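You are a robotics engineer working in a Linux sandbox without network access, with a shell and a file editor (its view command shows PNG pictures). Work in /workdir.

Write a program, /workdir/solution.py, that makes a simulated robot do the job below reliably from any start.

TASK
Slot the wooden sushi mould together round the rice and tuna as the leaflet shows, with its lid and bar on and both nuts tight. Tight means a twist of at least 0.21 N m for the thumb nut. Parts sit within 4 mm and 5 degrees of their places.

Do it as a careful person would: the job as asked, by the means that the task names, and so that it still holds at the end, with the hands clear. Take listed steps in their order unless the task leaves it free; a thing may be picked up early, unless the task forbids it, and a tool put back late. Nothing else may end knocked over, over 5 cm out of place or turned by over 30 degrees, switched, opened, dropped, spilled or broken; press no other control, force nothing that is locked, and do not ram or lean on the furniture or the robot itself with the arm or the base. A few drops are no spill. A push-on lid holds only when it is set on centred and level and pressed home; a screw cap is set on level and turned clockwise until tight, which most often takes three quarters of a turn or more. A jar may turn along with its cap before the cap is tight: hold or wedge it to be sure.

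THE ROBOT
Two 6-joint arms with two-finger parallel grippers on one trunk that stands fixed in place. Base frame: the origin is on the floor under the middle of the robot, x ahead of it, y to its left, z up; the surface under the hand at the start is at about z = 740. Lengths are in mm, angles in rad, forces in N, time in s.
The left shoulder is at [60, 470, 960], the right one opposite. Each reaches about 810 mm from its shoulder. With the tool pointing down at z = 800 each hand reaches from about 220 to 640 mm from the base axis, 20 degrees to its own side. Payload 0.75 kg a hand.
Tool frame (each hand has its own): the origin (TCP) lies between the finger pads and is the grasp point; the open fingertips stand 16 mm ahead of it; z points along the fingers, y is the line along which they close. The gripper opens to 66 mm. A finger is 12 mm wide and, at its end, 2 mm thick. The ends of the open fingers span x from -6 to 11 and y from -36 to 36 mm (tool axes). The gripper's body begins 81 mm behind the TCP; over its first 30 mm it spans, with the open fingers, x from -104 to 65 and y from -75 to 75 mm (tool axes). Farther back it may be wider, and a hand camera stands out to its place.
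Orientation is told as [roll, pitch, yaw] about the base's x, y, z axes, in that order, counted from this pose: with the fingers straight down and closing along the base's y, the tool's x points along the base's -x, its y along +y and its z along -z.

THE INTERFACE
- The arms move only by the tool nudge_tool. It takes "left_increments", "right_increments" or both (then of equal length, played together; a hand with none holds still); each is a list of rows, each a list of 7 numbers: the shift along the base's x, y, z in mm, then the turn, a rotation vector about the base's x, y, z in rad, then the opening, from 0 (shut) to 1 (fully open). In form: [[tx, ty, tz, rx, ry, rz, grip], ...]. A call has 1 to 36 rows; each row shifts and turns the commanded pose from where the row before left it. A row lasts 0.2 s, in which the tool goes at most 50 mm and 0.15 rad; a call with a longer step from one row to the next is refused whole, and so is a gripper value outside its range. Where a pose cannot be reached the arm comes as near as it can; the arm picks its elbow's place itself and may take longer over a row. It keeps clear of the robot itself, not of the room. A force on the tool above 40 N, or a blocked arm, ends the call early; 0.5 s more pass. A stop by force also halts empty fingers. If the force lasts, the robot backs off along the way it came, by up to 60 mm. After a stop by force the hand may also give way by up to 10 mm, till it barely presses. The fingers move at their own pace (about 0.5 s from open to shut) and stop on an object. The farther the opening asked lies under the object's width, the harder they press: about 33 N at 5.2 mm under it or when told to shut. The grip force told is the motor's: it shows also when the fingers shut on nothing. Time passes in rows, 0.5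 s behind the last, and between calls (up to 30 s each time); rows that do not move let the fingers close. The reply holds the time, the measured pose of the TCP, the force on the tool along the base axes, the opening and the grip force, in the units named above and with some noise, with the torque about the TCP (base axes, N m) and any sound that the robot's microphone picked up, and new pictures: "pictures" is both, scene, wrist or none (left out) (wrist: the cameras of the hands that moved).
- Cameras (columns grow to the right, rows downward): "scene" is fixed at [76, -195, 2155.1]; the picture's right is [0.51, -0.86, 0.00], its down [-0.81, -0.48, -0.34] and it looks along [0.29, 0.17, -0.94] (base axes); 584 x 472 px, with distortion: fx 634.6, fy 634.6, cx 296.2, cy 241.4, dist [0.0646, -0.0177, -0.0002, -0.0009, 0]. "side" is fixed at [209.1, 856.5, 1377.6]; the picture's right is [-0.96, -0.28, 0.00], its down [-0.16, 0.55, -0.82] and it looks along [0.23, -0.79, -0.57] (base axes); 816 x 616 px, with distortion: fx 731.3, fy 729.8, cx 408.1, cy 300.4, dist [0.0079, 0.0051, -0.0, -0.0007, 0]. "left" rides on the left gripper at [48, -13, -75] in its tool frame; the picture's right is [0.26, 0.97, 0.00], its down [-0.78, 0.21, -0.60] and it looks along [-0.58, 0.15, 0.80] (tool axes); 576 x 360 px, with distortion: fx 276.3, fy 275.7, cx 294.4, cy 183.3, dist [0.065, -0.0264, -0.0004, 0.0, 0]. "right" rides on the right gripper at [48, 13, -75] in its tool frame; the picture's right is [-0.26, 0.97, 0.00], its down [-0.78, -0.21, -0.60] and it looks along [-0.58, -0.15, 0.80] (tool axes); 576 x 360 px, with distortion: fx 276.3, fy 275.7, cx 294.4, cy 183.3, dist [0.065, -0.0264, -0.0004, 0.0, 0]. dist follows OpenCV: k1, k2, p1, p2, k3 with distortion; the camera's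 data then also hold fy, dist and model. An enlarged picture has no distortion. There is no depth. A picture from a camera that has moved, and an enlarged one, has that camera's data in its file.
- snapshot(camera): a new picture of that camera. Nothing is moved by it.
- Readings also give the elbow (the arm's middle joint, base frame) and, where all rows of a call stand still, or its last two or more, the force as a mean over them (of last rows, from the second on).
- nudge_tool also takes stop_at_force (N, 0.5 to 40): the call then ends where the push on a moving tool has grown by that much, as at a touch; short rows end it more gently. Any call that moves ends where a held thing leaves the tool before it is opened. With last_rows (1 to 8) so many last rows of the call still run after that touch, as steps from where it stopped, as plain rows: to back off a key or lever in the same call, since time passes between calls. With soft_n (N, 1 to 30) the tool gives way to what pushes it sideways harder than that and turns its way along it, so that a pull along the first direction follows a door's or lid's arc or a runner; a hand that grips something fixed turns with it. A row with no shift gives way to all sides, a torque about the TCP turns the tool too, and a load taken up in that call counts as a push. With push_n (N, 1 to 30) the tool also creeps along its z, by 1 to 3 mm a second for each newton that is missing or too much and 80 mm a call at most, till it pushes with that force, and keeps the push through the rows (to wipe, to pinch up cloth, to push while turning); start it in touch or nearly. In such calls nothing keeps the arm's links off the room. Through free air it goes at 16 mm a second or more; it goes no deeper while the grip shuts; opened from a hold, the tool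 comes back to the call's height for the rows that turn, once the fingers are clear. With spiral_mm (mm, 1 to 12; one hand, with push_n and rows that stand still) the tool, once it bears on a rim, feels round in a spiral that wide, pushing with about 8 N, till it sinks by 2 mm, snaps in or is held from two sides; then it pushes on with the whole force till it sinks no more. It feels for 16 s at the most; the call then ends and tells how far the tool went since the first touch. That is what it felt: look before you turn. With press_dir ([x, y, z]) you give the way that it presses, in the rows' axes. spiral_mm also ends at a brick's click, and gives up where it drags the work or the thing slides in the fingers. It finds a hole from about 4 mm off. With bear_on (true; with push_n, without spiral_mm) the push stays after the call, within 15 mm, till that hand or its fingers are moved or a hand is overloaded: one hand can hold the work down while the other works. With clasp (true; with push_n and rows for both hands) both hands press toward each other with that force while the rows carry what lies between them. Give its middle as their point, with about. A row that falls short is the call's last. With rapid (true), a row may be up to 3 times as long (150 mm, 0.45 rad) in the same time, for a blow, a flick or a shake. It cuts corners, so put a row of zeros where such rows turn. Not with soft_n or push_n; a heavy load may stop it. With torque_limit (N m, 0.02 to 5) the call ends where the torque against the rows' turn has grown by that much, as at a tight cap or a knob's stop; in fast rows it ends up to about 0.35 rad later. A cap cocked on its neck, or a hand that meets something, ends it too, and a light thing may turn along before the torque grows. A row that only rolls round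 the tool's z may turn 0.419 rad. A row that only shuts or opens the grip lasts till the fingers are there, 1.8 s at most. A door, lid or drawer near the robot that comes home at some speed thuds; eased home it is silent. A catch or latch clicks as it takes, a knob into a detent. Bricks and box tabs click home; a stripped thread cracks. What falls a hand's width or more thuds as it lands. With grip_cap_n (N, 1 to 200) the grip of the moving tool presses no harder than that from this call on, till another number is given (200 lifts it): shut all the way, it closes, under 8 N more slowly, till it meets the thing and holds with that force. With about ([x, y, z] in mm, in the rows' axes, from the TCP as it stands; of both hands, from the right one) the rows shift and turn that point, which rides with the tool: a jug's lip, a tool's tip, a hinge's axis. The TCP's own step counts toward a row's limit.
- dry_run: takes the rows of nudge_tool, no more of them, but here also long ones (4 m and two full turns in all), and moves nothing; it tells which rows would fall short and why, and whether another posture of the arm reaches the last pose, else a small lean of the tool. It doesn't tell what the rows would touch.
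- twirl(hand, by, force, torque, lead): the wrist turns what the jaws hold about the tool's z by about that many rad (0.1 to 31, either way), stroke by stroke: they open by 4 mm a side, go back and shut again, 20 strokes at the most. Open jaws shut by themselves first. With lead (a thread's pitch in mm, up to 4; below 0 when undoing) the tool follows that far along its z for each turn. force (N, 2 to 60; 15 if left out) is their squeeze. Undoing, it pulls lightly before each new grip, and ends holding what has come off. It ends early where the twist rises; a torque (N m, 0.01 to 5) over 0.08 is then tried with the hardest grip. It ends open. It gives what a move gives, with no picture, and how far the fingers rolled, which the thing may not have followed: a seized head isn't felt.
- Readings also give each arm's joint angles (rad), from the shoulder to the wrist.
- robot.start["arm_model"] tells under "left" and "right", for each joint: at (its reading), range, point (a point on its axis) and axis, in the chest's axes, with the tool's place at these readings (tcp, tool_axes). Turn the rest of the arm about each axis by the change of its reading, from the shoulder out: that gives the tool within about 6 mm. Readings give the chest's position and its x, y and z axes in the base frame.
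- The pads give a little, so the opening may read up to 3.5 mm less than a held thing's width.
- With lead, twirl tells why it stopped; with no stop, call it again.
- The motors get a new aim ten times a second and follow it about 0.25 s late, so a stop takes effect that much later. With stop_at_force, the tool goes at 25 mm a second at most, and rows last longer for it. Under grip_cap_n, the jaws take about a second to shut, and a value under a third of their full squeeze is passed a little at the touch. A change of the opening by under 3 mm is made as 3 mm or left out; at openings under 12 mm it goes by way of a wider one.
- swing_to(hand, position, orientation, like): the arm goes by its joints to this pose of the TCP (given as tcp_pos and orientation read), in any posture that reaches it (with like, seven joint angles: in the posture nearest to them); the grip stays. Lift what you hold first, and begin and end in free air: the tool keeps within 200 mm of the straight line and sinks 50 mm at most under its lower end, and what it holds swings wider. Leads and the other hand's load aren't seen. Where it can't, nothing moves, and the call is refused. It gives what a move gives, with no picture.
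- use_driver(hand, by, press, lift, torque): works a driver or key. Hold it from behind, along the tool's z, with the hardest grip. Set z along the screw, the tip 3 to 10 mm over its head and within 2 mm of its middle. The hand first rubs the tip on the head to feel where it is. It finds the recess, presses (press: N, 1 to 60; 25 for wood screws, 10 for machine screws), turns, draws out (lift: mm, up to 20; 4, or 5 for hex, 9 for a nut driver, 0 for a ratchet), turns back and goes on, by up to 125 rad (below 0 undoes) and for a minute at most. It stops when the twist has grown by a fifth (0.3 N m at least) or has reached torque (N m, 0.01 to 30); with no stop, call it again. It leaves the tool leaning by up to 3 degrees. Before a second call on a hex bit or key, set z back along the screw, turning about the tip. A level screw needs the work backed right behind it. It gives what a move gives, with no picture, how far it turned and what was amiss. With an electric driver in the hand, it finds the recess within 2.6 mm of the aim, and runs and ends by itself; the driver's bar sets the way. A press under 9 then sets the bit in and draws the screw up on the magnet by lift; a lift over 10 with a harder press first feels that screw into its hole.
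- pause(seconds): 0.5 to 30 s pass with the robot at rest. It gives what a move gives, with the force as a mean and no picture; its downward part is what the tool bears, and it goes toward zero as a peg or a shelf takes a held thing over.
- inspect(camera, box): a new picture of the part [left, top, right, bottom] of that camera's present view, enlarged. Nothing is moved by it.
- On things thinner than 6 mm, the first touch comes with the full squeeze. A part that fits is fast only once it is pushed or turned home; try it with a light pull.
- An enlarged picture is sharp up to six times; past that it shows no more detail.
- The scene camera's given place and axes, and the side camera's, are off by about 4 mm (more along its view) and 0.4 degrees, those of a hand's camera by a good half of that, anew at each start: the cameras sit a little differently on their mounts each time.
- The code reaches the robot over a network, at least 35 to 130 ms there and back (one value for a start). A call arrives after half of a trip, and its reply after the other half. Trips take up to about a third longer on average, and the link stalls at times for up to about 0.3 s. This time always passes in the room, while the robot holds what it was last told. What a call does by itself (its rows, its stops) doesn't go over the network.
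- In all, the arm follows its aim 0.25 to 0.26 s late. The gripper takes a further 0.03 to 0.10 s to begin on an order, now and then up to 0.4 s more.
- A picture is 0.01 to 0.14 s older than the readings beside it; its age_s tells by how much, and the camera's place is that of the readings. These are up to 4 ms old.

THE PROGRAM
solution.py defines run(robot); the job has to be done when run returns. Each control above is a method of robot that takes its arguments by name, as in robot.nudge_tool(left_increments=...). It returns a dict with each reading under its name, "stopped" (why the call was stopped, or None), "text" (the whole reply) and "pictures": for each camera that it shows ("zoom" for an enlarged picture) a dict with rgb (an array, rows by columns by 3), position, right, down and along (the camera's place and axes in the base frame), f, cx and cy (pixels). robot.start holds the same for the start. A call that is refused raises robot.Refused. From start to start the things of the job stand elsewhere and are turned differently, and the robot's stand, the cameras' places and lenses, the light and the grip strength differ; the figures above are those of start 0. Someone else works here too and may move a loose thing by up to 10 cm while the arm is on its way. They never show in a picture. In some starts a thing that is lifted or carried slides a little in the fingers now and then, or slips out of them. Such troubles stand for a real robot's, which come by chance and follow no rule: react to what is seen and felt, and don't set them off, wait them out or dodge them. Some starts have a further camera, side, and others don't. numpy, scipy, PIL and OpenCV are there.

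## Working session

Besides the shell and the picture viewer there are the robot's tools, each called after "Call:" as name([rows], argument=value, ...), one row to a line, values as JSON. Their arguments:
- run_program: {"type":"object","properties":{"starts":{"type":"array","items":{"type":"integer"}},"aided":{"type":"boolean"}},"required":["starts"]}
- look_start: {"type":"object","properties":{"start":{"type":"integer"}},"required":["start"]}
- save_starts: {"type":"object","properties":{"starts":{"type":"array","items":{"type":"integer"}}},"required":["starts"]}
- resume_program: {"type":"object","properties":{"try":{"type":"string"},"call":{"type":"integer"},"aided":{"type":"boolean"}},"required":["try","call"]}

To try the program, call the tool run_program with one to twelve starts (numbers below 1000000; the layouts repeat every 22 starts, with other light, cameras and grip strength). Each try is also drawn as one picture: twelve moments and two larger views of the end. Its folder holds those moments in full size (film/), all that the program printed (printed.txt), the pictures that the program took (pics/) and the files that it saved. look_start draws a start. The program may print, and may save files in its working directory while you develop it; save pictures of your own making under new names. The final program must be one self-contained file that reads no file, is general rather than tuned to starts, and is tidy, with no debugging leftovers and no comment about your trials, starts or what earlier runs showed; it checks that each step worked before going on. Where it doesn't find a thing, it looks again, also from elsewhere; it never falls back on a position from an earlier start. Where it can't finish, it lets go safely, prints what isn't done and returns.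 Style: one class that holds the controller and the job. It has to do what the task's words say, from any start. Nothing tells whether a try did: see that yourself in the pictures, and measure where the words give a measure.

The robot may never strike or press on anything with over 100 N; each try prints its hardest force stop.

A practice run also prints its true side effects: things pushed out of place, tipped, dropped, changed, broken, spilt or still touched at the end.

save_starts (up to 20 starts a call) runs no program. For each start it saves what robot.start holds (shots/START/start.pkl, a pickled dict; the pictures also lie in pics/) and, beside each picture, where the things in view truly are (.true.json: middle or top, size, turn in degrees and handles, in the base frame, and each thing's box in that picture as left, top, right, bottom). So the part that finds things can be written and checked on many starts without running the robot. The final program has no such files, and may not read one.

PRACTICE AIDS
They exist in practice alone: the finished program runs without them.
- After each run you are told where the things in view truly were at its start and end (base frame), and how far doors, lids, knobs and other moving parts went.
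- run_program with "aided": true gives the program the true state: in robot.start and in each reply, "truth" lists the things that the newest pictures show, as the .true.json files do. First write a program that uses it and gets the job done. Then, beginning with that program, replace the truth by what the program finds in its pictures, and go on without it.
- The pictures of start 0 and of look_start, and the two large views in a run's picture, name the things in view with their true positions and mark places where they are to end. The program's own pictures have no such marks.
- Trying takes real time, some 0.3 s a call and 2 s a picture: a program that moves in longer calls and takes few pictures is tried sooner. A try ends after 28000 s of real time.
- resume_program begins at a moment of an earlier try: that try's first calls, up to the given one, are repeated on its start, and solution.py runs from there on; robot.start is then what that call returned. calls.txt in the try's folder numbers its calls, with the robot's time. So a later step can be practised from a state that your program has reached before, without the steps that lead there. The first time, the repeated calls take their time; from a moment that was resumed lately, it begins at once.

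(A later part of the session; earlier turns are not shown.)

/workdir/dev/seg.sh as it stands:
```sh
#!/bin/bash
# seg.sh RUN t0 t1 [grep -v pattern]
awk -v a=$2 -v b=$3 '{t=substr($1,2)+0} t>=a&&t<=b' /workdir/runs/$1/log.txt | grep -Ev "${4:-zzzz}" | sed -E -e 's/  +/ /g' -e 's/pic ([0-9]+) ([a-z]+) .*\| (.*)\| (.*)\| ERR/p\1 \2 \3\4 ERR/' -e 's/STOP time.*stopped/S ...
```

```bash
cd /workdir; for s in 0 6; do echo == $s; grep -E "STROKE|TIGHT|TRUE|PLAN nut|RELEASED nut|STOP" runs/024_start$s/log.txt | sed -E 's/  +/ /g; s/array//g' | cut -c1-330 | head -n 34; done
```

```text
== 0
[819] PLAN nut right cost 3.9 direct [ 0. 0. 18.7] pitch 0.0 roll 0
[881] RELEASED nut True [ 0.3 -1. 0.9 -0.5 -0.4 0.2]
[891] TRUE [(([ -5., -126., 59.]), 89.0)] est [-125.7 -1.1 118.2] hand [-126.3 -0. 137.1]
[904] STROKE 0 True q6 2.69 gap 29.3 tw 0.04 -0.03 [0.3, -1.1, 6.4] 12.6
[930] TRUE [(([ -5., -126., 58.]), 141.0)] est [-125.7 -1.1 117.4] hand [-125.9 -0.1 137. ]
[942] STROKE 1 True q6 2.7 gap 28.6 tw -0.02 0.01 [0.5, -1.7, 4.1] 16.9
[967] TRUE [(([ -5., -126., 57.]), -171.0)] est [-125.7 -1.1 116.4] hand [-126.3 -0.1 137.1]
[980] STROKE 2 True q6 2.7 gap 28.6 tw -0.07 0.01 [2.7, 4.3, 6.7] 14.5
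[1005] TRUE [(([ -5., -126., 56.]), -113.0)] est [-125.7 -1.1 115.2] hand [-125.7 -0.3 136.4]
[1018] STROKE 3 True q6 2.69 gap 29.0 tw 0.09 -0.03 [-1.7, -3.1, 1.4] 16.0
[1043] TRUE [(([ -5., -126., 55.]), -59.0)] est [-125.7 -1.1 114.4] hand [-126.4 -0.1 134.8]
[1056] STROKE 4 True q6 2.7 gap 29.5 tw 0.06 -0.01 [0.0, -1.9, 5.8] 12.5
[1081] TRUE [(([ -5., -126., 54.]), -7.0)] est [-125.6 -1.1 113.3] hand [-125.4 0. 133.9]
[1094] STROKE 5 True q6 2.69 gap 28.6 tw 0.02 -0.07 [-2.1, -2.3, 1.8] 15.1
[1119] TRUE [(([ -5., -126., 53.]), 41.0)] est [-125.6 -1.1 113.3] hand [-126.2 0.6 133.4]
[1132] STROKE 6 True q6 2.69 gap 28.6 tw 0.04 -0.02 [0.8, 1.6, 6.0] 15.3
[1157] TRUE [(([ -5., -126., 52.]), 97.0)] est [-125.6 -1.1 111.2] hand [-126.1 -0. 132.7]
[1170] STOP stopped in row 28 (right hand): the torque grew by the amount asked; the commanded pose is now the measured one 
[1170] STROKE 7 False q6 0.87 gap 24.5 tw 0.03 0.1 [-2.4, -1.9, 0.2] 10.9
[1170] TRUE [(([ -5., -126., 52.]), 85.0)] est [-125.6 -1. 111. ] hand [-127.9 11.5 128.4]
[1213] TIGHT 15 15.3 [(-1.489, -0.06), (-1.485, -0.163), (-1.452, -0.123), (-1.448, -0.096), (-1.446, -0.209), (-1.415, -0.111), (-1.403, -0.187), (-1.38, -0.083), (-1.337, -0.14), (-1.284, -0.055), (-1.25, -0.232), (-1.212, -0.359), (-1.165, -0.309), (-1.1, -0.238)]
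[1213] TRUE [(([ -6., -125., 52.]), 84.0)] est [-125.6 -1.1 111. ] hand [-126.7 0.1 129. ]
[1216] PLAN nut right cost 6.1 DETOUR [-1.7 -1.7 18.9] pitch 0.15 roll 0
[1251] PLAN nut right cost 6.1 DETOUR [-1.7 -1.7 18.9] pitch 0.15 roll 0
[1302] RELEASED nut True [-0.1 -0.1 -0.2 1. -0.7 0. ]
[1302] PLAN nut left cost 1.0 direct [ 0. 0. 18.7] pitch 0.0 roll 0
[1343] PLAN nut left cost 6.8 DETOUR [-4.8 4.8 18.3] pitch 0.45 roll 0
[1400] RELEASED nut True [ 5.3 -6.1 -2.5 -3. 0.3 -0.1]
[1400] PLAN nut left cost 0.0 direct [ 0. 0. 18.7] pitch 0.0 roll 0
[1460] RELEASED nut True [ 0.8 -0.5 0.7 0.1 0.5 -0.4]
[1468] TRUE [(([ -6., -126., 52.]), 84.0), (([ 5., 126., 59.]), 89.0)] est [126.8 -0.5 117.7] hand [126.7 0.4 136.2]
[1483] STROKE 0 True q6 2.7 gap 28.3 tw -0.02 0.03 [1.4, -3.0, -0.1] 13.2
[1491] TRUE [(([ -5., -126., 52.]), 84.0), (([ 6., 126., 59.]), 125.0)] est [126.8 -0.5 117.7] hand [125.8 -0.5 136.8]
[1503] STROKE 1 True q6 2.7 gap 29.5 tw -0.0 -0.01 [0.2, 1.0, 3.0] 13.1
== 6
[268] PLAN nut right cost 2.4 direct [ 0. 0. 18.7] pitch 0.0 roll 0
[330] RELEASED nut True [-0.1 -0.5 0.8 -0.5 0.4 0. ]
[342] TRUE [(([ 2., -126., 59.]), 90.0)] est [-126.1 -0.4 117.9] hand [-126.3 -0.2 137.2]
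[354] STROKE 0 True q6 2.7 gap 29.3 tw 0.02 0.01 [-0.1, -0.8, 5.3] 13.6
[380] TRUE [(([ 1., -126., 58.]), 140.0)] est [-126. -0.5 117. ] hand [-125.8 0.1 137.1]
[392] STROKE 1 True q6 2.69 gap 28.6 tw 0.02 0.01 [1.4, 0.1, 7.2] 13.9
[418] TRUE [(([ 1., -126., 57.]), -168.0)] est [-126. -0.4 117. ] hand [-125.6 -0.2 136.4]
[430] STROKE 2 True q6 2.7 gap 29.3 tw 0.02 -0.03 [2.2, 2.0, 4.8] 13.3
[456] TRUE [(([ 1., -126., 56.]), -116.0)] est [-125.9 -0.4 114.7] hand [-126.4 -0.5 136. ]
[469] STROKE 3 True q6 2.7 gap 29.5 tw 0.02 0.04 [0.6, -1.3, 5.6] 13.9
[494] TRUE [(([ 1., -126., 55.]), -65.0)] est [-125.9 -0.4 114.7] hand [-126. -0.1 134.8]
[507] STROKE 4 True q6 2.7 gap 28.8 tw 0.04 0.05 [1.3, 0.8, 4.7] 13.1
[533] TRUE [(([ 1., -126., 54.]), -16.0)] est [-125.9 -0.5 112.7] hand [-126. 0.1 135.1]
[545] STROKE 5 True q6 2.7 gap 28.7 tw 0.01 -0.01 [-0.9, -2.8, 7.3] 13.6
[571] TRUE [(([ 1., -126., 53.]), 40.0)] est [-125.9 -0.4 112.6] hand [-126.2 -0.2 132.1]
[584] STROKE 6 True q6 2.69 gap 29.3 tw 0.04 -0.06 [2.1, 1.4, 5.2] 13.8
[609] TRUE [(([ 1., -126., 52.]), 93.0)] est [-125.9 -0.4 110.6] hand [-126.2 0.3 132.7]
[618] STOP stopped in row 12 (right hand): the torque grew by the amount asked; the commanded pose is now the measured one 
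[618] STROKE 7 False q6 -1.19 gap 27.2 tw 0.01 0.11 [-0.1, 0.9, 1.1] 12.5
[618] TRUE [(([ 1., -126., 52.]), 85.0)] est [-125.9 -0.4 110.6] hand [-132.7 -4.8 130. ]
[654] TIGHT 15 14.2 [(-1.498, -0.041), (-1.487, -0.069), (-1.475, -0.108), (-1.455, -0.113), (-1.444, -0.063), (-1.425, -0.063), (-1.413, -0.076), (-1.393, -0.056), (-1.339, -0.012), (-1.287, -0.005), (-1.238, -0.018), (-1.196, -0.105), (-1.151, -0.074), (-1.102, -0.103)]
[654] TRUE [(([ 0., -126., 52.]), 79.0)] est [-125.9 -0.4 110.8] hand [-125.7 1. 126.2]
[658] PLAN nut right cost 10.0 DETOUR [-6.3 -6.3 17.5] pitch 0.6 roll 0
[700] RELEASED nut True [ 3. 2.6 -3.3 0.6 -0.6 0.1]
[700] PLAN nut left cost 0.0 direct [ 0. 0. 18.7] pitch 0.0 roll 0
[782] RELEASED nut True [ 1.4 0.3 -0.2 -0.8 0.9 0.3]
[790] TRUE [(([ 1., -126., 52.]), 79.0), (([ -1., 125., 59.]), 95.0)] est [127.4 0.3 116.7] hand [126.6 -0.4 136.5]
[802] STROKE 0 True q6 2.69 gap 28.8 tw -0.04 0.08 [-1.9, 3.2, 4.1] 13.1
[810] TRUE [(([ 1., -126., 52.]), 79.0), (([ -1., 125., 59.]), 139.0)] est [127.4 0.3 116.7] hand [126.6 -0.1 136.4]
[822] STROKE 1 True q6 2.7 gap 29.3 tw 0.02 -0.04 [0.7, -1.0, 6.1] 13.7
[830] TRUE [(([ 1., -126., 52.]), 79.0), (([ -1., 126., 59.]), -173.0)] est [127.4 0.3 116.7] hand [126.2 0.1 136. ]
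[842] STROKE 2 True q6 2.7 gap 29.3 tw -0.05 0.01 [2.9, -3.7, 7.5] 13.9
[850] TRUE [(([ 1., -126., 52.]), 79.0), (([ -1., 125., 59.]), -126.0)] est [127.5 0.3 117.6] hand [125.7 -0. 136.6]
[862] STROKE 3 True q6 2.69 gap 28.6 tw 0.05 0.08 [1.4, -2.7, 8.0] 13.9
```

```bash
cd /workdir; for s in 12 5 8; do echo == $s; grep -E "STROKE|TRUE|PLAN nut|RELEASED nut|STOP|SOUND|SETB" runs/024_start$s/log.txt | sed -E 's/  +/ /g; s/array//g; s/\(//g; s/\)//g' | awk '/PLAN nut/{f=1;k=0} f{k++; if(k<9||!/STROKE|TRUE/)print}' | cut -c1-170 | head -n 30; done; ls runs/024_start8/side | tail -n 4
```

```text
== 12
[235] PLAN nut right cost 0.0 direct [ 0. 0. 18.7] pitch 0.0 roll 0
[312] RELEASED nut False [ 4.9 -0.5 1.6 -0.3 -0.9 -0. ]
[324] SOUND thud
[324] TRUE [] est [-121.1 -0.5 118.6] hand [-126.4 -0.1 137.8]
[337] STROKE 0 True q6 2.69 gap 7.2 tw -0.04 -0.01 [1.2, 0.0, 5.3] 15.9
[363] TRUE [] est [-121.1 -0.5 118.6] hand [-126.1 -0.5 137.9]
[376] STROKE 1 True q6 2.7 gap 7.2 tw -0.05 -0.07 [0.0, -0.7, 3.6] 16.4
[402] TRUE [] est [-121.1 -0.5 118.6] hand [-125.8 -0.4 137.7]
[414] STOP stopped in row 35 right hand: the held thing left the tool; the commanded pose is now the measured one 
[465] PLAN nut right cost 9.5 DETOUR [ 2.6 -6.3 18.3] pitch 0.45 roll 0
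[504] RELEASED nut True [ 4.3 -12.4 -7.9 -5.5 -2.1 0.6]
[504] SETBACK no hand can take the nut
[524] PLAN nut left cost 0.0 direct [ 0. 0. 18.7] pitch 0.0 roll 0
[572] RELEASED nut True [-0.8 -1.4 1.2 -0.4 -1.2 -0.2]
[580] TRUE [[ 3., 126., 59.], 93.0] est [125.2 -1.4 118.2] hand [126.9 -0.4 138.5]
[598] STROKE 0 True q6 2.69 gap 26.0 tw 0.04 0.1 [1.7, -5.0, 1.0] 13.3
[606] TRUE [[ 0., 126., 59.], 97.0] est [125.2 -1.4 118.2] hand [126.3 -0.5 137.7]
[623] STROKE 1 True q6 2.69 gap 26.0 tw 0.04 0.08 [-0.4, -1.5, 0.3] 14.4
[631] TRUE [[ -1., 126., 59.], 98.0] est [125.2 -1.4 118.2] hand [125.9 0.5 137.4]
[647] STROKE 2 True q6 2.69 gap 26.0 tw 0.02 0.13 [3.5, -7.1, 1.1] 14.7
== 5
[786] PLAN nut right cost 0.0 direct [ 0. 0. 18.7] pitch 0.0 roll 0
[836] RELEASED nut True [-0. -0.5 1.2 -0.7 0.3 0. ]
[848] TRUE [[ -2., -126., 59.], 90.0] est [-125.9 -0.5 118.2] hand [-126.1 -0.9 136.5]
[860] STROKE 0 True q6 2.7 gap 29.5 tw -0.03 -0.0 [2.5, 2.4, 4.8] 12.8
[886] TRUE [[ -3., -126., 58.], 141.0] est [-125.9 -0.5 117.5] hand [-126. -0. 138.4]
[899] STROKE 1 True q6 2.7 gap 28.9 tw -0.01 -0.08 [0.3, 0.5, 6.9] 16.4
[924] TRUE [[ -3., -126., 57.], -169.0] est [-125.9 -0.5 116.5] hand [-125.4 0.5 136.9]
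[938] STROKE 2 True q6 2.69 gap 28.6 tw 0.05 -0.08 [1.0, -0.4, 7.1] 15.8
[1133] STOP stopped in row 34 right hand: the held thing left the tool; the commanded pose is now the measured one 
[1146] STOP stopped in row 15 right hand: the force on the tool passed its limit at 40 N the readings are from after the stop; the commanded pose is now the measured one 
[1155] STOP stopped in row 13 right hand: the force on the tool passed its limit at 46 N the readings are from after the stop; the commanded pose is now the measured one 
[1179] STOP stopped in row 3 right hand: the held thing left the tool; the commanded pose is now the measured one 
[1184] PLAN nut right cost 6.4 DETOUR [ 0. 4.6 18.7] pitch 0.3 roll 0
[1239] RELEASED nut True [ 1.5 0.3 -0.7 0. 0.3 0. ]
[1239] PLAN nut left cost 5.2 direct [ 0. 0. 18.7] pitch 0.0 roll 0
[1306] RELEASED nut True [-1.7 -2. -0.1 -0.9 1.2 -0.3]
[1315] TRUE [[ -4., 126., 59.], 91.0, [ 3., -126., 52.], 91.0] est [124.3 -2. 116.9] hand [125.5 -0. 135.4]
[1333] STOP stopped in row 36 left hand: the torque grew by the amount asked; the commanded pose is now the measured one 
[1333] STROKE 0 False q6 2.52 gap 27.4 tw 0.02 0.1 [0.2, -1.7, -0.5] 14.2
[1333] TRUE [[ -5., 126., 59.], 95.0, [ 4., -126., 52.], 91.0] est [124.3 -1.9 118.7] hand [118.8 1. 135.2]
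[1376] TRUE [[ -5., 126., 59.], 95.0, [ 4., -126., 52.], 92.0] est [124.4 -1.9 118.7] hand [126.3 1.4 136.7]
[1395] TRUE [[ -5., 126., 59.], 95.0, [ 4., -126., 52.], 92.0] est [124.4 -2. 118.7] hand [124.8 5.7 136.3]
== 8
[1062] PLAN nut right cost 0.0 direct [ 0. 0. 18.7] pitch 0.0 roll 0
[1117] RELEASED nut True [ 0.1 -0.2 0.6 -0.3 0.9 -0.2]
[1129] TRUE [[ 4., -126., 59.], 92.0] est [-125.9 -0.3 117.6] hand [-125.7 -0.3 137.2]
[1141] STROKE 0 True q6 2.69 gap 29.5 tw -0.0 -0.04 [1.1, 0.1, 3.5] 13.4
[1167] TRUE [[ 4., -126., 58.], 145.0] est [-125.8 -0.3 116.9] hand [-126.2 0.3 137.1]
[1179] STROKE 1 True q6 2.69 gap 29.3 tw -0.02 -0.07 [0.0, 0.1, 7.2] 13.9
[1205] TRUE [[ 4., -126., 57.], -165.0] est [-125.8 -0.3 116. ] hand [-126.6 -0.7 136.9]
[1217] STROKE 2 True q6 2.69 gap 28.6 tw 0.02 -0.02 [2.2, 2.2, 7.5] 13.7
[1406] STOP stopped in row 16 right hand: the torque grew by the amount asked; the commanded pose is now the measured one 
[1447] PLAN nut right cost 6.5 DETOUR [-3.3 -3.3 18.7] pitch 0.3 roll 0
[1492] RELEASED nut True [-3.9 -2.4 -0.6 -1.1 1.3 -0. ]
[1492] PLAN nut left cost 0.7 direct [ 0. 0. 18.7] pitch 0.0 roll 0
[1549] RELEASED nut True [ 0.4 -0.7 0.7 -0.5 1. -0.2]
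[1557] TRUE [[ -4., 126., 59.], 92.0, [ 4., -126., 52.], 78.0] est [126.4 -0.8 118.4] hand [125.8 -0.2 137.7]
[1574] STOP stopped in row 35 left hand: the torque grew by the amount asked; the commanded pose is now the measured one 
[1574] STROKE 0 False q6 2.51 gap 27.4 tw -0.02 0.07 [0.3, -2.5, 0.5] 14.3
[1574] TRUE [[ -5., 126., 59.], 95.0, [ 5., -126., 52.], 78.0] est [126.4 -0.8 118.4] hand [120.2 1.3 136. ]
[1616] TRUE [[ -5., 126., 59.], 96.0, [ 5., -126., 52.], 78.0] est [126.4 -0.8 118.4] hand [127.4 -0.5 136.1]
[1635] TRUE [[ -5., 125., 59.], 96.0, [ 5., -126., 52.], 78.0] est [126.4 -0.8 118.4] hand [125.4 5.2 135.8]
1038.jpg
1112.jpg
1486.jpg
1542.jpg
```

```bash
cd /workdir; for s in 5 8 7 11; do echo == $s; grep -E "TIGHT" runs/024_start$s/log.txt | sed -E 's/  +/ /g; s/\(-?([0-9.]+), /\1:/g; s/\),//g' | cut -c1-260; done;  for s in 0 3 5 7 8 11; do echo == $s; grep -E "RELEASED|PRESSED|SETB|SOUND|MOVED|STOP" runs/024_start$s/log.txt | grep -v nut | sed -E 's/  +/ /g; s/RELEASED/R/; s/PRESSED/P/; s/ True//; s/ wall//; s/stopped in.*hand\)//; s/; the comm.*//' | cut -c1-90 | paste -sd'|' | cut -c1-1300; done
```

```text
== 5
[1180] TIGHT 15 26.1 [1.472:-0.12 1.444:-0.073 1.425:-0.033 1.419:-0.098 1.401:-0.04 1.385:-0.043 1.378:-0.139 1.362:-0.089 1.309:-0.077 1.263:-0.125 1.222:-0.205 1.148:-0.042 1.105:-0.004 1.033:-0.036)]
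[1376] TIGHT 15 15.6 [0.482:0.074 0.486:0.249 0.507:0.165 0.517:0.217 0.534:0.152 0.548:0.174 0.562:0.164 0.587:0.155 0.626:0.179 0.688:0.062 0.733:0.114 0.794:0.065 0.84:0.057 0.878:0.155)]
[1395] TIGHT 25 23.6 [0.891:0.239 0.904:0.207 0.917:0.163 0.928:0.272 0.948:0.204 0.958:0.31 0.971:0.378 0.982:0.368 1.033:0.366 1.09:0.266 1.161:0.07 1.212:0.057 1.259:0.054 1.298:0.185)]
[1415] TIGHT 200 32.0 [1.31:0.208 1.317:0.207 1.332:0.206 1.348:0.267 1.359:0.266 1.403:0.099 1.408:0.168 1.418:0.213 1.469:0.244 1.533:0.112 1.575:0.11 1.625:0.11 1.678:0.054 1.721:0.135)]
== 8
[1443] TIGHT 15 14.1 [1.488:-0.041 1.48:-0.086 1.455:-0.04 1.447:-0.072 1.429:-0.053 1.412:-0.044 1.399:0.016 1.377:-0.013 1.333:-0.06 1.291:-0.11 1.241:-0.153 1.192:-0.162 1.152:-0.237 1.1:-0.145)]
[1616] TIGHT 15 13.1 [0.558:0.076 0.572:0.195 0.579:0.217 0.596:0.186 0.607:0.157 0.625:0.176 0.637:0.196 0.667:0.101 0.711:0.167 0.76:0.116 0.817:-0.046 0.866:0.137 0.898:0.267 0.939:0.327)]
[1635] TIGHT 25 23.1 [0.943:0.368 0.964:0.437 0.975:0.478 0.995:0.437 1.006:0.427 1.027:0.358 1.052:0.245 1.057:0.386 1.109:0.357 1.185:0.04 1.236:-0.005 1.287:0.045 1.316:0.247 1.369:0.153)]
[1655] TIGHT 200 20.0 [1.386:0.163 1.402:0.173 1.415:0.222 1.46:0.014 1.462:0.125 1.478:-0.017 1.488:0.102 1.512:0.002 1.563:0.057 1.6:0.097 1.657:0.085 1.711:0.046 1.748:0.132 1.803:0.123)]
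== 7
[1282] TIGHT 15 14.6 [1.495:-0.118 1.484:-0.089 1.474:-0.116 1.444:-0.031 1.435:-0.128 1.425:-0.108 1.397:0.015 1.384:-0.058 1.335:-0.05 1.29:-0.106 1.246:-0.173 1.202:-0.144 1.154:-0.175 1.102:-0.199)]
== 11
[1254] TIGHT 15 13.4 [1.488:-0.083 1.475:-0.106 1.452:0.012 1.445:-0.017 1.41:0.021 1.415:-0.047 1.405:-0.185 1.391:-0.186 1.35:-0.241 1.297:-0.273 1.22:-0.098 1.173:0.021 1.114:-0.022 1.068:0.013)]
== 0
[190] R rice [-0.1 -0.4 1.2 -0.1 -0.7 0.4]|[238] R tuna [-1.7 -0. 0.3 -0.1 1.1 -0.1]|[285] R tuna [ 1.4 -0.2 0.1 -0.1 -0.3 -0.3]|[344] R long [-0.4 -0.2 3.5 -1. 0.3 0.1]|[361] P long [ 0.3 0.2 -0.2 -0.1 -0.2 0.2]|[412] R long [-0.2 -0.1 3.3 0.3 -0.1 0.1]|[429] P long [-0.3 -0.6 -0.6 0. 0.2 0.1]|[505] R end [ 0. 0.3 7.5 -0.1 0.4 0.2]|[523] P end [ 0. 0.4 0.8 0.3 -0.2 -0.1]|[588] R end [-0.6 -0.7 7.7 0.3 -0.1 -0.4]|[606] P end [-0.5 -0.5 2.9 -1.1 -0.1 0. ]|[624] P end [-0.1 -0.2 2.3 -0.8 -0.2 0.2]|[643] P end [ 0.4 -0.3 0.8 -0.9 -0.2 0.3]|[704] R lid [ 0.5 -0.6 -0.2 -0.3 0.4 -0.3]|[801] R bar [ 0.3 1.1 7.9 -0.5 3.4 0. ]|[819] P bar [ 0.2 0.6 0.3 -0.2 0.1 0.3]|[1170] STOP : the torque grew by the amount asked
== 3
[162] STOP : the held thing left the tool|[162] SETBACK the left arm was stopped on its way|[183] MOVED rice [354.4 434.1 901. ] [348.0, 449.0, 760.0] 59.0 8|[241] R rice [ 0.5 -0.4 0.8 0. -0.2 0.2]|[280] R tuna [ 0.5 0.2 0. -0.5 0.6 0.4]|[328] R tuna [ 2.7 0.4 -0.3 -0.4 -0.8 -0.3]|[407] R long [-0.4 0.2 -0.3 0.5 0.1 -0. ]|[452] R long [ 0.5 -0.1 3.9 -1.5 -2.1 -0.1]|[470] P long [ 0.1 -0.2 -0.9 -0.8 -0.2 0.5]|[527] R end [ 0.2 -2.8 1.5 -3.4 0.3 0.4]|[546] P end [-0.4 0.1 1.1 -4.5 0.5 -0.4]|[565] P end [-0.9 1.2 2.3 -3.5 0.7 -0.3]|[585] P end [-0.9 2.4 2.6 -3. 0.6 -0.2]|[605] P end [-0.5 3.8 2.5 -2.7 0.5 -0.1]|[805] SETBACK the end does not go in|[812] STOP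 : the arm was blocked| except Setback as e: b.log('SETBACK',e); recover(b)
== 5
[188] R rice [ 0.6 0.6 0.9 -0.1 -0.4 0. ]|[230] R tuna [-1.5 0.5 0.4 0.1 0.8 -0.1]|[280] R tuna [ 1.8 0.7 0.2 0.2 -0.6 -0.4]|[346] R long [-1.3 0.2 3.6 -0.1 0.3 0.2]|[364] P long [ 0.1 0.1 -0.2 0.1 0.1 0. ]|[425] R long [-1.8 0.1 2.5 1.2 1.7 -0.1]|[443] P long [ 0. 0.1 -0.4 0.5 0.1 -0. ]|[514] R end [ 0.4 -0.3 8. -0.7 0.2 0.3]|[533] P end [-0.2 0.5 1. -0.1 -0.4 0.2]|[552] P end [-0.3 0.6 0.8 0.3 -0.1 -0.1]|[613] R end [-1.5 -1.5 2.6 0.4 -0.4 0.1]|[631] P end [-0.5 -1. -0.7 -0.4 -0.4 -0.5]|[684] R lid [ 0.8 0.4 0.3 0.2 0.2 -0.1]|[767] R bar [ 0.8 1. 3.4 -0.4 1.2 -0.2]|[786] P bar [ 0.6 0.6 0.6 -0.3 -0.1 0. ]|[1133] STOP : the held thing left the tool|[1146] STOP : the force on the tool passed its limit at 40 N (the readings are from after |[1155] STOP : the force on the tool passed its limit at 46 N (the readings are from after |[1179] STOP : the held thing left the tool|[1333] STOP : the torque grew by the amount asked
== 7
[188] R rice [-0.9 0.7 1. -0.4 0.1 -0.2]|[235] R tuna [ 0.7 -0. 0.5 -0. 1.3 0.3]|[284] R tuna [-1.5 -1.4 0.2 -0.6 -0.3 0.6]|[317] STOP : the held thing left the tool|[317] SETBACK the long is not in the fingers|[344] MOVED long [ 392.4 -259.2 798.1] [391.0, -260.0, 774.0] -90.0 0|[406] R long [-2.4 0.6 4.2 0.4 0.8 0. ]|[425] P long [-0.5 0.6 -0.2 0.7 0.2 0.3]|[477] R long [ 0.8 -0.3 3.5 0. -0.7 -0.1]|[496] P long [ 0. -0. -0.9 -0.4 -0. -0.1]|[563] R end [ 0.2 -0.4 10.4 -0.5 2.9 0.1]|[583] P end [-0.4 -0.2 0.1 -0.5 0.4 -0.4]|[699] R end [-1.4 -3.2 10. -0. 1. -0.2]|[719] P end [-0.6 -0.8 0.7 -0.9 -0.2 -0.8]|[780] R lid [-0.3 -0.1 -0.3 0.2 -0.4 -0.2]|[863] R bar [0.2 0.6 2.3 0.1 0.8 0.2]|[882] P bar [-0. 0.1 0.1 -0.3 0.1 0.4]|[1241] STOP : the torque grew by the amount asked
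== 8
[187] R rice [ 1. -0. 0.9 0.1 -0.2 -0. ]|[241] R tuna [-0.4 0.3 -0.2 -0.6 0.1 0.4]|[290] R tuna [-1.5 -0.4 -0.1 0.5 0.5 -0.4]|[356] R long [ 0.2 -0.2 3.9 1.5 -0.1 -0.1]|[374] P long [-0.1 0.7 -0. 2. 0. 0. ]|[436] R long [ 0.2 0.3 3.6 0.1 -0.3 0.1]|[454] P long [-0. -0. -1. 0.2 0. 0.3]|[531] R end [ 1.2 -0.9 19.6 -0.6 6.8 -0.6]|[551] P end [-1.2 -1.2 -2.9 -1.4 7.1 -0.3]|[570] P end [ 0.2 1.3 1.3 0.7 0.2 -0.4]|[589] P end [-0.1 1.8 2.6 -0. -0.2 -0.1]|[608] P end [ 0.3 1.7 2.8 -0. -0.1 0.6]|[825] R end [-2.6 0. 16.7 0.7 4. -0.1]|[845] P end [-0.4 2.2 1.8 2.6 -0.3 -0.6]|[864] P end [-1.7 1.8 2.8 1.1 -0.5 -0.1]|[883] P end [-0.1 1.4 2.3 0.8 0. 0. ]|[903] P end [-1.3 -0. 2.4 -2. 0.1 -1. ]|[961] R lid [ 0.2 0.2 -0.4 -0.1 -0.1 0.2]|[1044] R bar [ 0.2 0.5 1.9 -0.3 0.1 0. ]|[1062] P bar [ 0.2 0.1 0.2 -0.5 0. -0. ]|[1406] STOP : the torque grew by the amount asked|[1574] STOP : the torque grew by the amount asked
== 11
[189] R rice [ 0.3 -0.6 0.5 -0.3 0. -0.2]|[230] R tuna [-1. -0.4 0.2 -0.7 0. 0.4]|[244] SETBACK the tuna is not where it was|[264] MOVED tuna [499.8 435.2 755.1] [419.0, 417.0, 754.0] -175.0 0|[321] R tuna [ 0.4 -0.3 -0.4 0.9 1. 0.7]|[394] R long [-0.3 0.5 4. 0.1 -1.1 -0.1]|[413] P long [-0.1 0.5 -0.1 0.2 0.1 0.2]|[460] R long [-0.3 0.3 3.1 -0.7 -0.1 -0.2]|[478] P long [-0.4 0.2 -0.3 -0.3 -0.2 -0.2]|[537] R end [ 0.3 0.2 9.4 -0.1 -0.2 0.3]|[556] P end [ 0.3 0.2 0.4 -0.1 -0.2 0.3]|[639] R end [-1. -2.4 11. 0.1 1.2 -0.4]|[658] P end [-1.1 -2.3 -0.2 0.2 -0.6 -1. ]|[722] R lid [ 0.3 0.3 -0.4 0.1 0.5 -0.2]|[818] R bar [-0.4 0.8 2.2 0.4 0.9 0.2]|[836] P bar [ 0.2 0.2 -0. 0.4 0. 0.3]|[1202] STOP : the held thing left the tool|[1217] STOP : the force on the tool passed its limit at 40 N (the readings are from after |[1224] STOP : the force on the tool passed its limit at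 45 N (the readings are from after |[1255] STOP : the force on the tool passed its limit at 54 N (the readings are from after |[1346] MOVED rice [280.1 -24.7 780.6] [290.0, -20.0, 780.0] -88.0 0|[1346] MOVED tuna [280.6 -63.5 797.6] [291.0, -60.0, 797.0] -88.0 0|[1346] MOVED end [ 281. -110.7 785.2] [291.0, -106.0, 785.0] -178.0 0| except Setback as e: b.log('SETBACK',e); recover(b)
```

```bash
cd /workdir; bash dev/seg.sh 024_start12 255 313 "travel" 140 | tail -n 32; echo; bash dev/seg.sh 024_start7 1283 1400 "travel|pic" 140 | head -n 30
```

```text
[262] hold 29.0 [ 0.4 0. -17.9 0. 0.2 -0.1]
[262] pic 46 right lon62/48 nut58/67 boa70/105 |
[269] p47 right nut48/68 nut55/68  ERR[-0.7 1.1 0.1] yaw -0.2 tilt 0.6/0
[269] SHIFTED left nut [ 1.2 -0.2 4. -0.7 -11.2 -0. ]
[269] p48 left nut43/18 nut62/18  ERR[-0.7 0.8 4. ] yaw -0.0 tilt 11.3/0
[269] hold 29.0 [ -1.2 0.3 -14.2 -0.7 11.4 -0.2]
[274] p49 right nut44/68 nut51/68  ERR[-0.1 1.5 3.8] yaw 0.0 tilt 0.4/12
[274] SHIFTED left nut [-6.2 -0.3 -3.5 -0.8 14.2 0.1]
[274] p50 left nut32/18 nut64/18  ERR[ 0. -2.7 0.3] yaw 0.1 tilt 14.6/12
[274] hold 29.0 [ -3.1 0.3 -18.7 -1.4 -2.8 -0.2]
[274] align 0 [0.9 0.2 0.4] [7.4 0.1 7.2]
[280] p51 right nut43/67 nut56/67  ERR[ 0.3 -2.5 0.1] yaw 0.1 tilt 0.6/3
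[280] p52 left nut44/17 nut53/17  ERR[ 0.3 -3.4 0. ] yaw 0.1 tilt 1.2/3
[280] hold 29.0 [ -3.9 0.3 -18.8 -1.8 -3.4 -0.2]
[280] align 1 [0.5 0.4 1.3] [0.8 0.4 1.6]
[281] lower 14 [-0.5 0.4 0. ] [0.6 0.5 0.1] [-0.6, -0.3, 5.6]
[282] lower 10 [ 0.5 -0.1 4.3] [0.6 0.2 4.4] [-1.3, -2.2, 12.6]
[287] lower 10 [ 1. -0.4 2. ] [1.1 0.5 2.2] [6.6, 8.5, 0.4]
[288] lower 5 [ 2.1 -0.9 4.6] [2.2 1. 4.9] [2.0, 0.7, 11.6]
[292] lower 5 [ 1.6 -1.1 1.8] [1.7 1.1 1.9] [8.8, 9.8, -1.8]
[294] lower 0 [ 2.5 -1.1 5.7] [2.7 1.2 5.9] [1.0, -0.2, 17.2]
[298] lower 0 [ 3.7 -1. 3.7] [3.8 1. 4. ] [8.0, 9.7, -1.7]
[303] lower 0 [ 3.9 -1.1 3.3] [4.1 1.2 3.8] [5.5, 9.3, 1.6]
[307] lower 0 [ 4.9 -0.6 1.3] [5.1 0.7 1.6] [7.7, 12.4, -1.9]
[307] p53 right nut27/64 nut27/64  ERR[-0.4 -4.1 -5.3] yaw 25.2 tilt 1.0/65
[307] p54 left nut42/17 nut19/17  ERR[-0.4 -4.1 -5.3] yaw 25.2 tilt 1.0/65
[307] hold 28.2 [ -3.9 0.3 -18.8 -1.8 -3.4 -0.2]
[307] down [ 4.7 -0.5 1.4] [4.9 0.5 1.8]
[312] p55 left nut40/28 nut37/28  ERR[ 9.6 -7.1 2.7] yaw 89.2 tilt 1.0/90
[312] p56 right nut29/72 nut27/72  ERR[ 9.6 -7.1 2.8] yaw 89.2 tilt 1.0/90
[312] RELEASED nut False [ 4.9 -0.5 1.6 -0.3 -0.9 -0. ]
[312] MARK nuton call 176

[1286] MARK seat9 call 626
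[1286] PLAN nut right cost 6.1 DETOUR [ 0. 0. 18.7] pitch 0.0 roll 0
[1302] close_in [-0.4 0.2 0.7]
[1306] SHIFTED right nut [ 1.6 -0.4 -2.4 -0.2 -0.1 0. ]
[1306] hold 29.2 [ 1. 0.5 -20.5 0.1 0.3 -0. ]
[1306] spot [397. 0.4 748.2] 15.8
[1312] SHIFTED left nut [-2.7 0.1 4.3 -0.2 -1. 0. ]
[1312] hold 29.2 [ -1.8 0.4 -16.3 -0.1 1.4 -0. ]
[1316] hold 29.2 [ -2.2 0.4 -16.4 0.1 1.7 0. ]
[1316] align 0 [0.6 2.9 1.7] [0.1 2.8 1.4]
[1317] lower 4 [ 3.6 -0.7 -2.6] [3.7 0.8 2.6] [11.3, 16.1, -5.3]
[1318] lower 0 [ 3.7 -1.3 1.4] [3.7 1.3 1.5] [-2.2, -3.4, 8.8]
[1318] hold 29.2 [ -2.5 0.3 -16.4 0.1 1.2 0. ]
[1318] down [ 4.1 -1.2 1.5] [4.3 1.3 1.7]
[1324] RELEASED nut True [-2.3 3. 1.6 -0.6 -0.7 -0.1]
[1324] PLAN nut left cost 4.2 direct [ 0. 0. 18.7] pitch 0.0 roll 0
[1342] SETBACK the nut is not where it was
[1363] PLAN nut left cost 4.2 direct [ 0. 0. 18.7] pitch 0.0 roll 0
[1388] SETBACK the nut is not where it was
```

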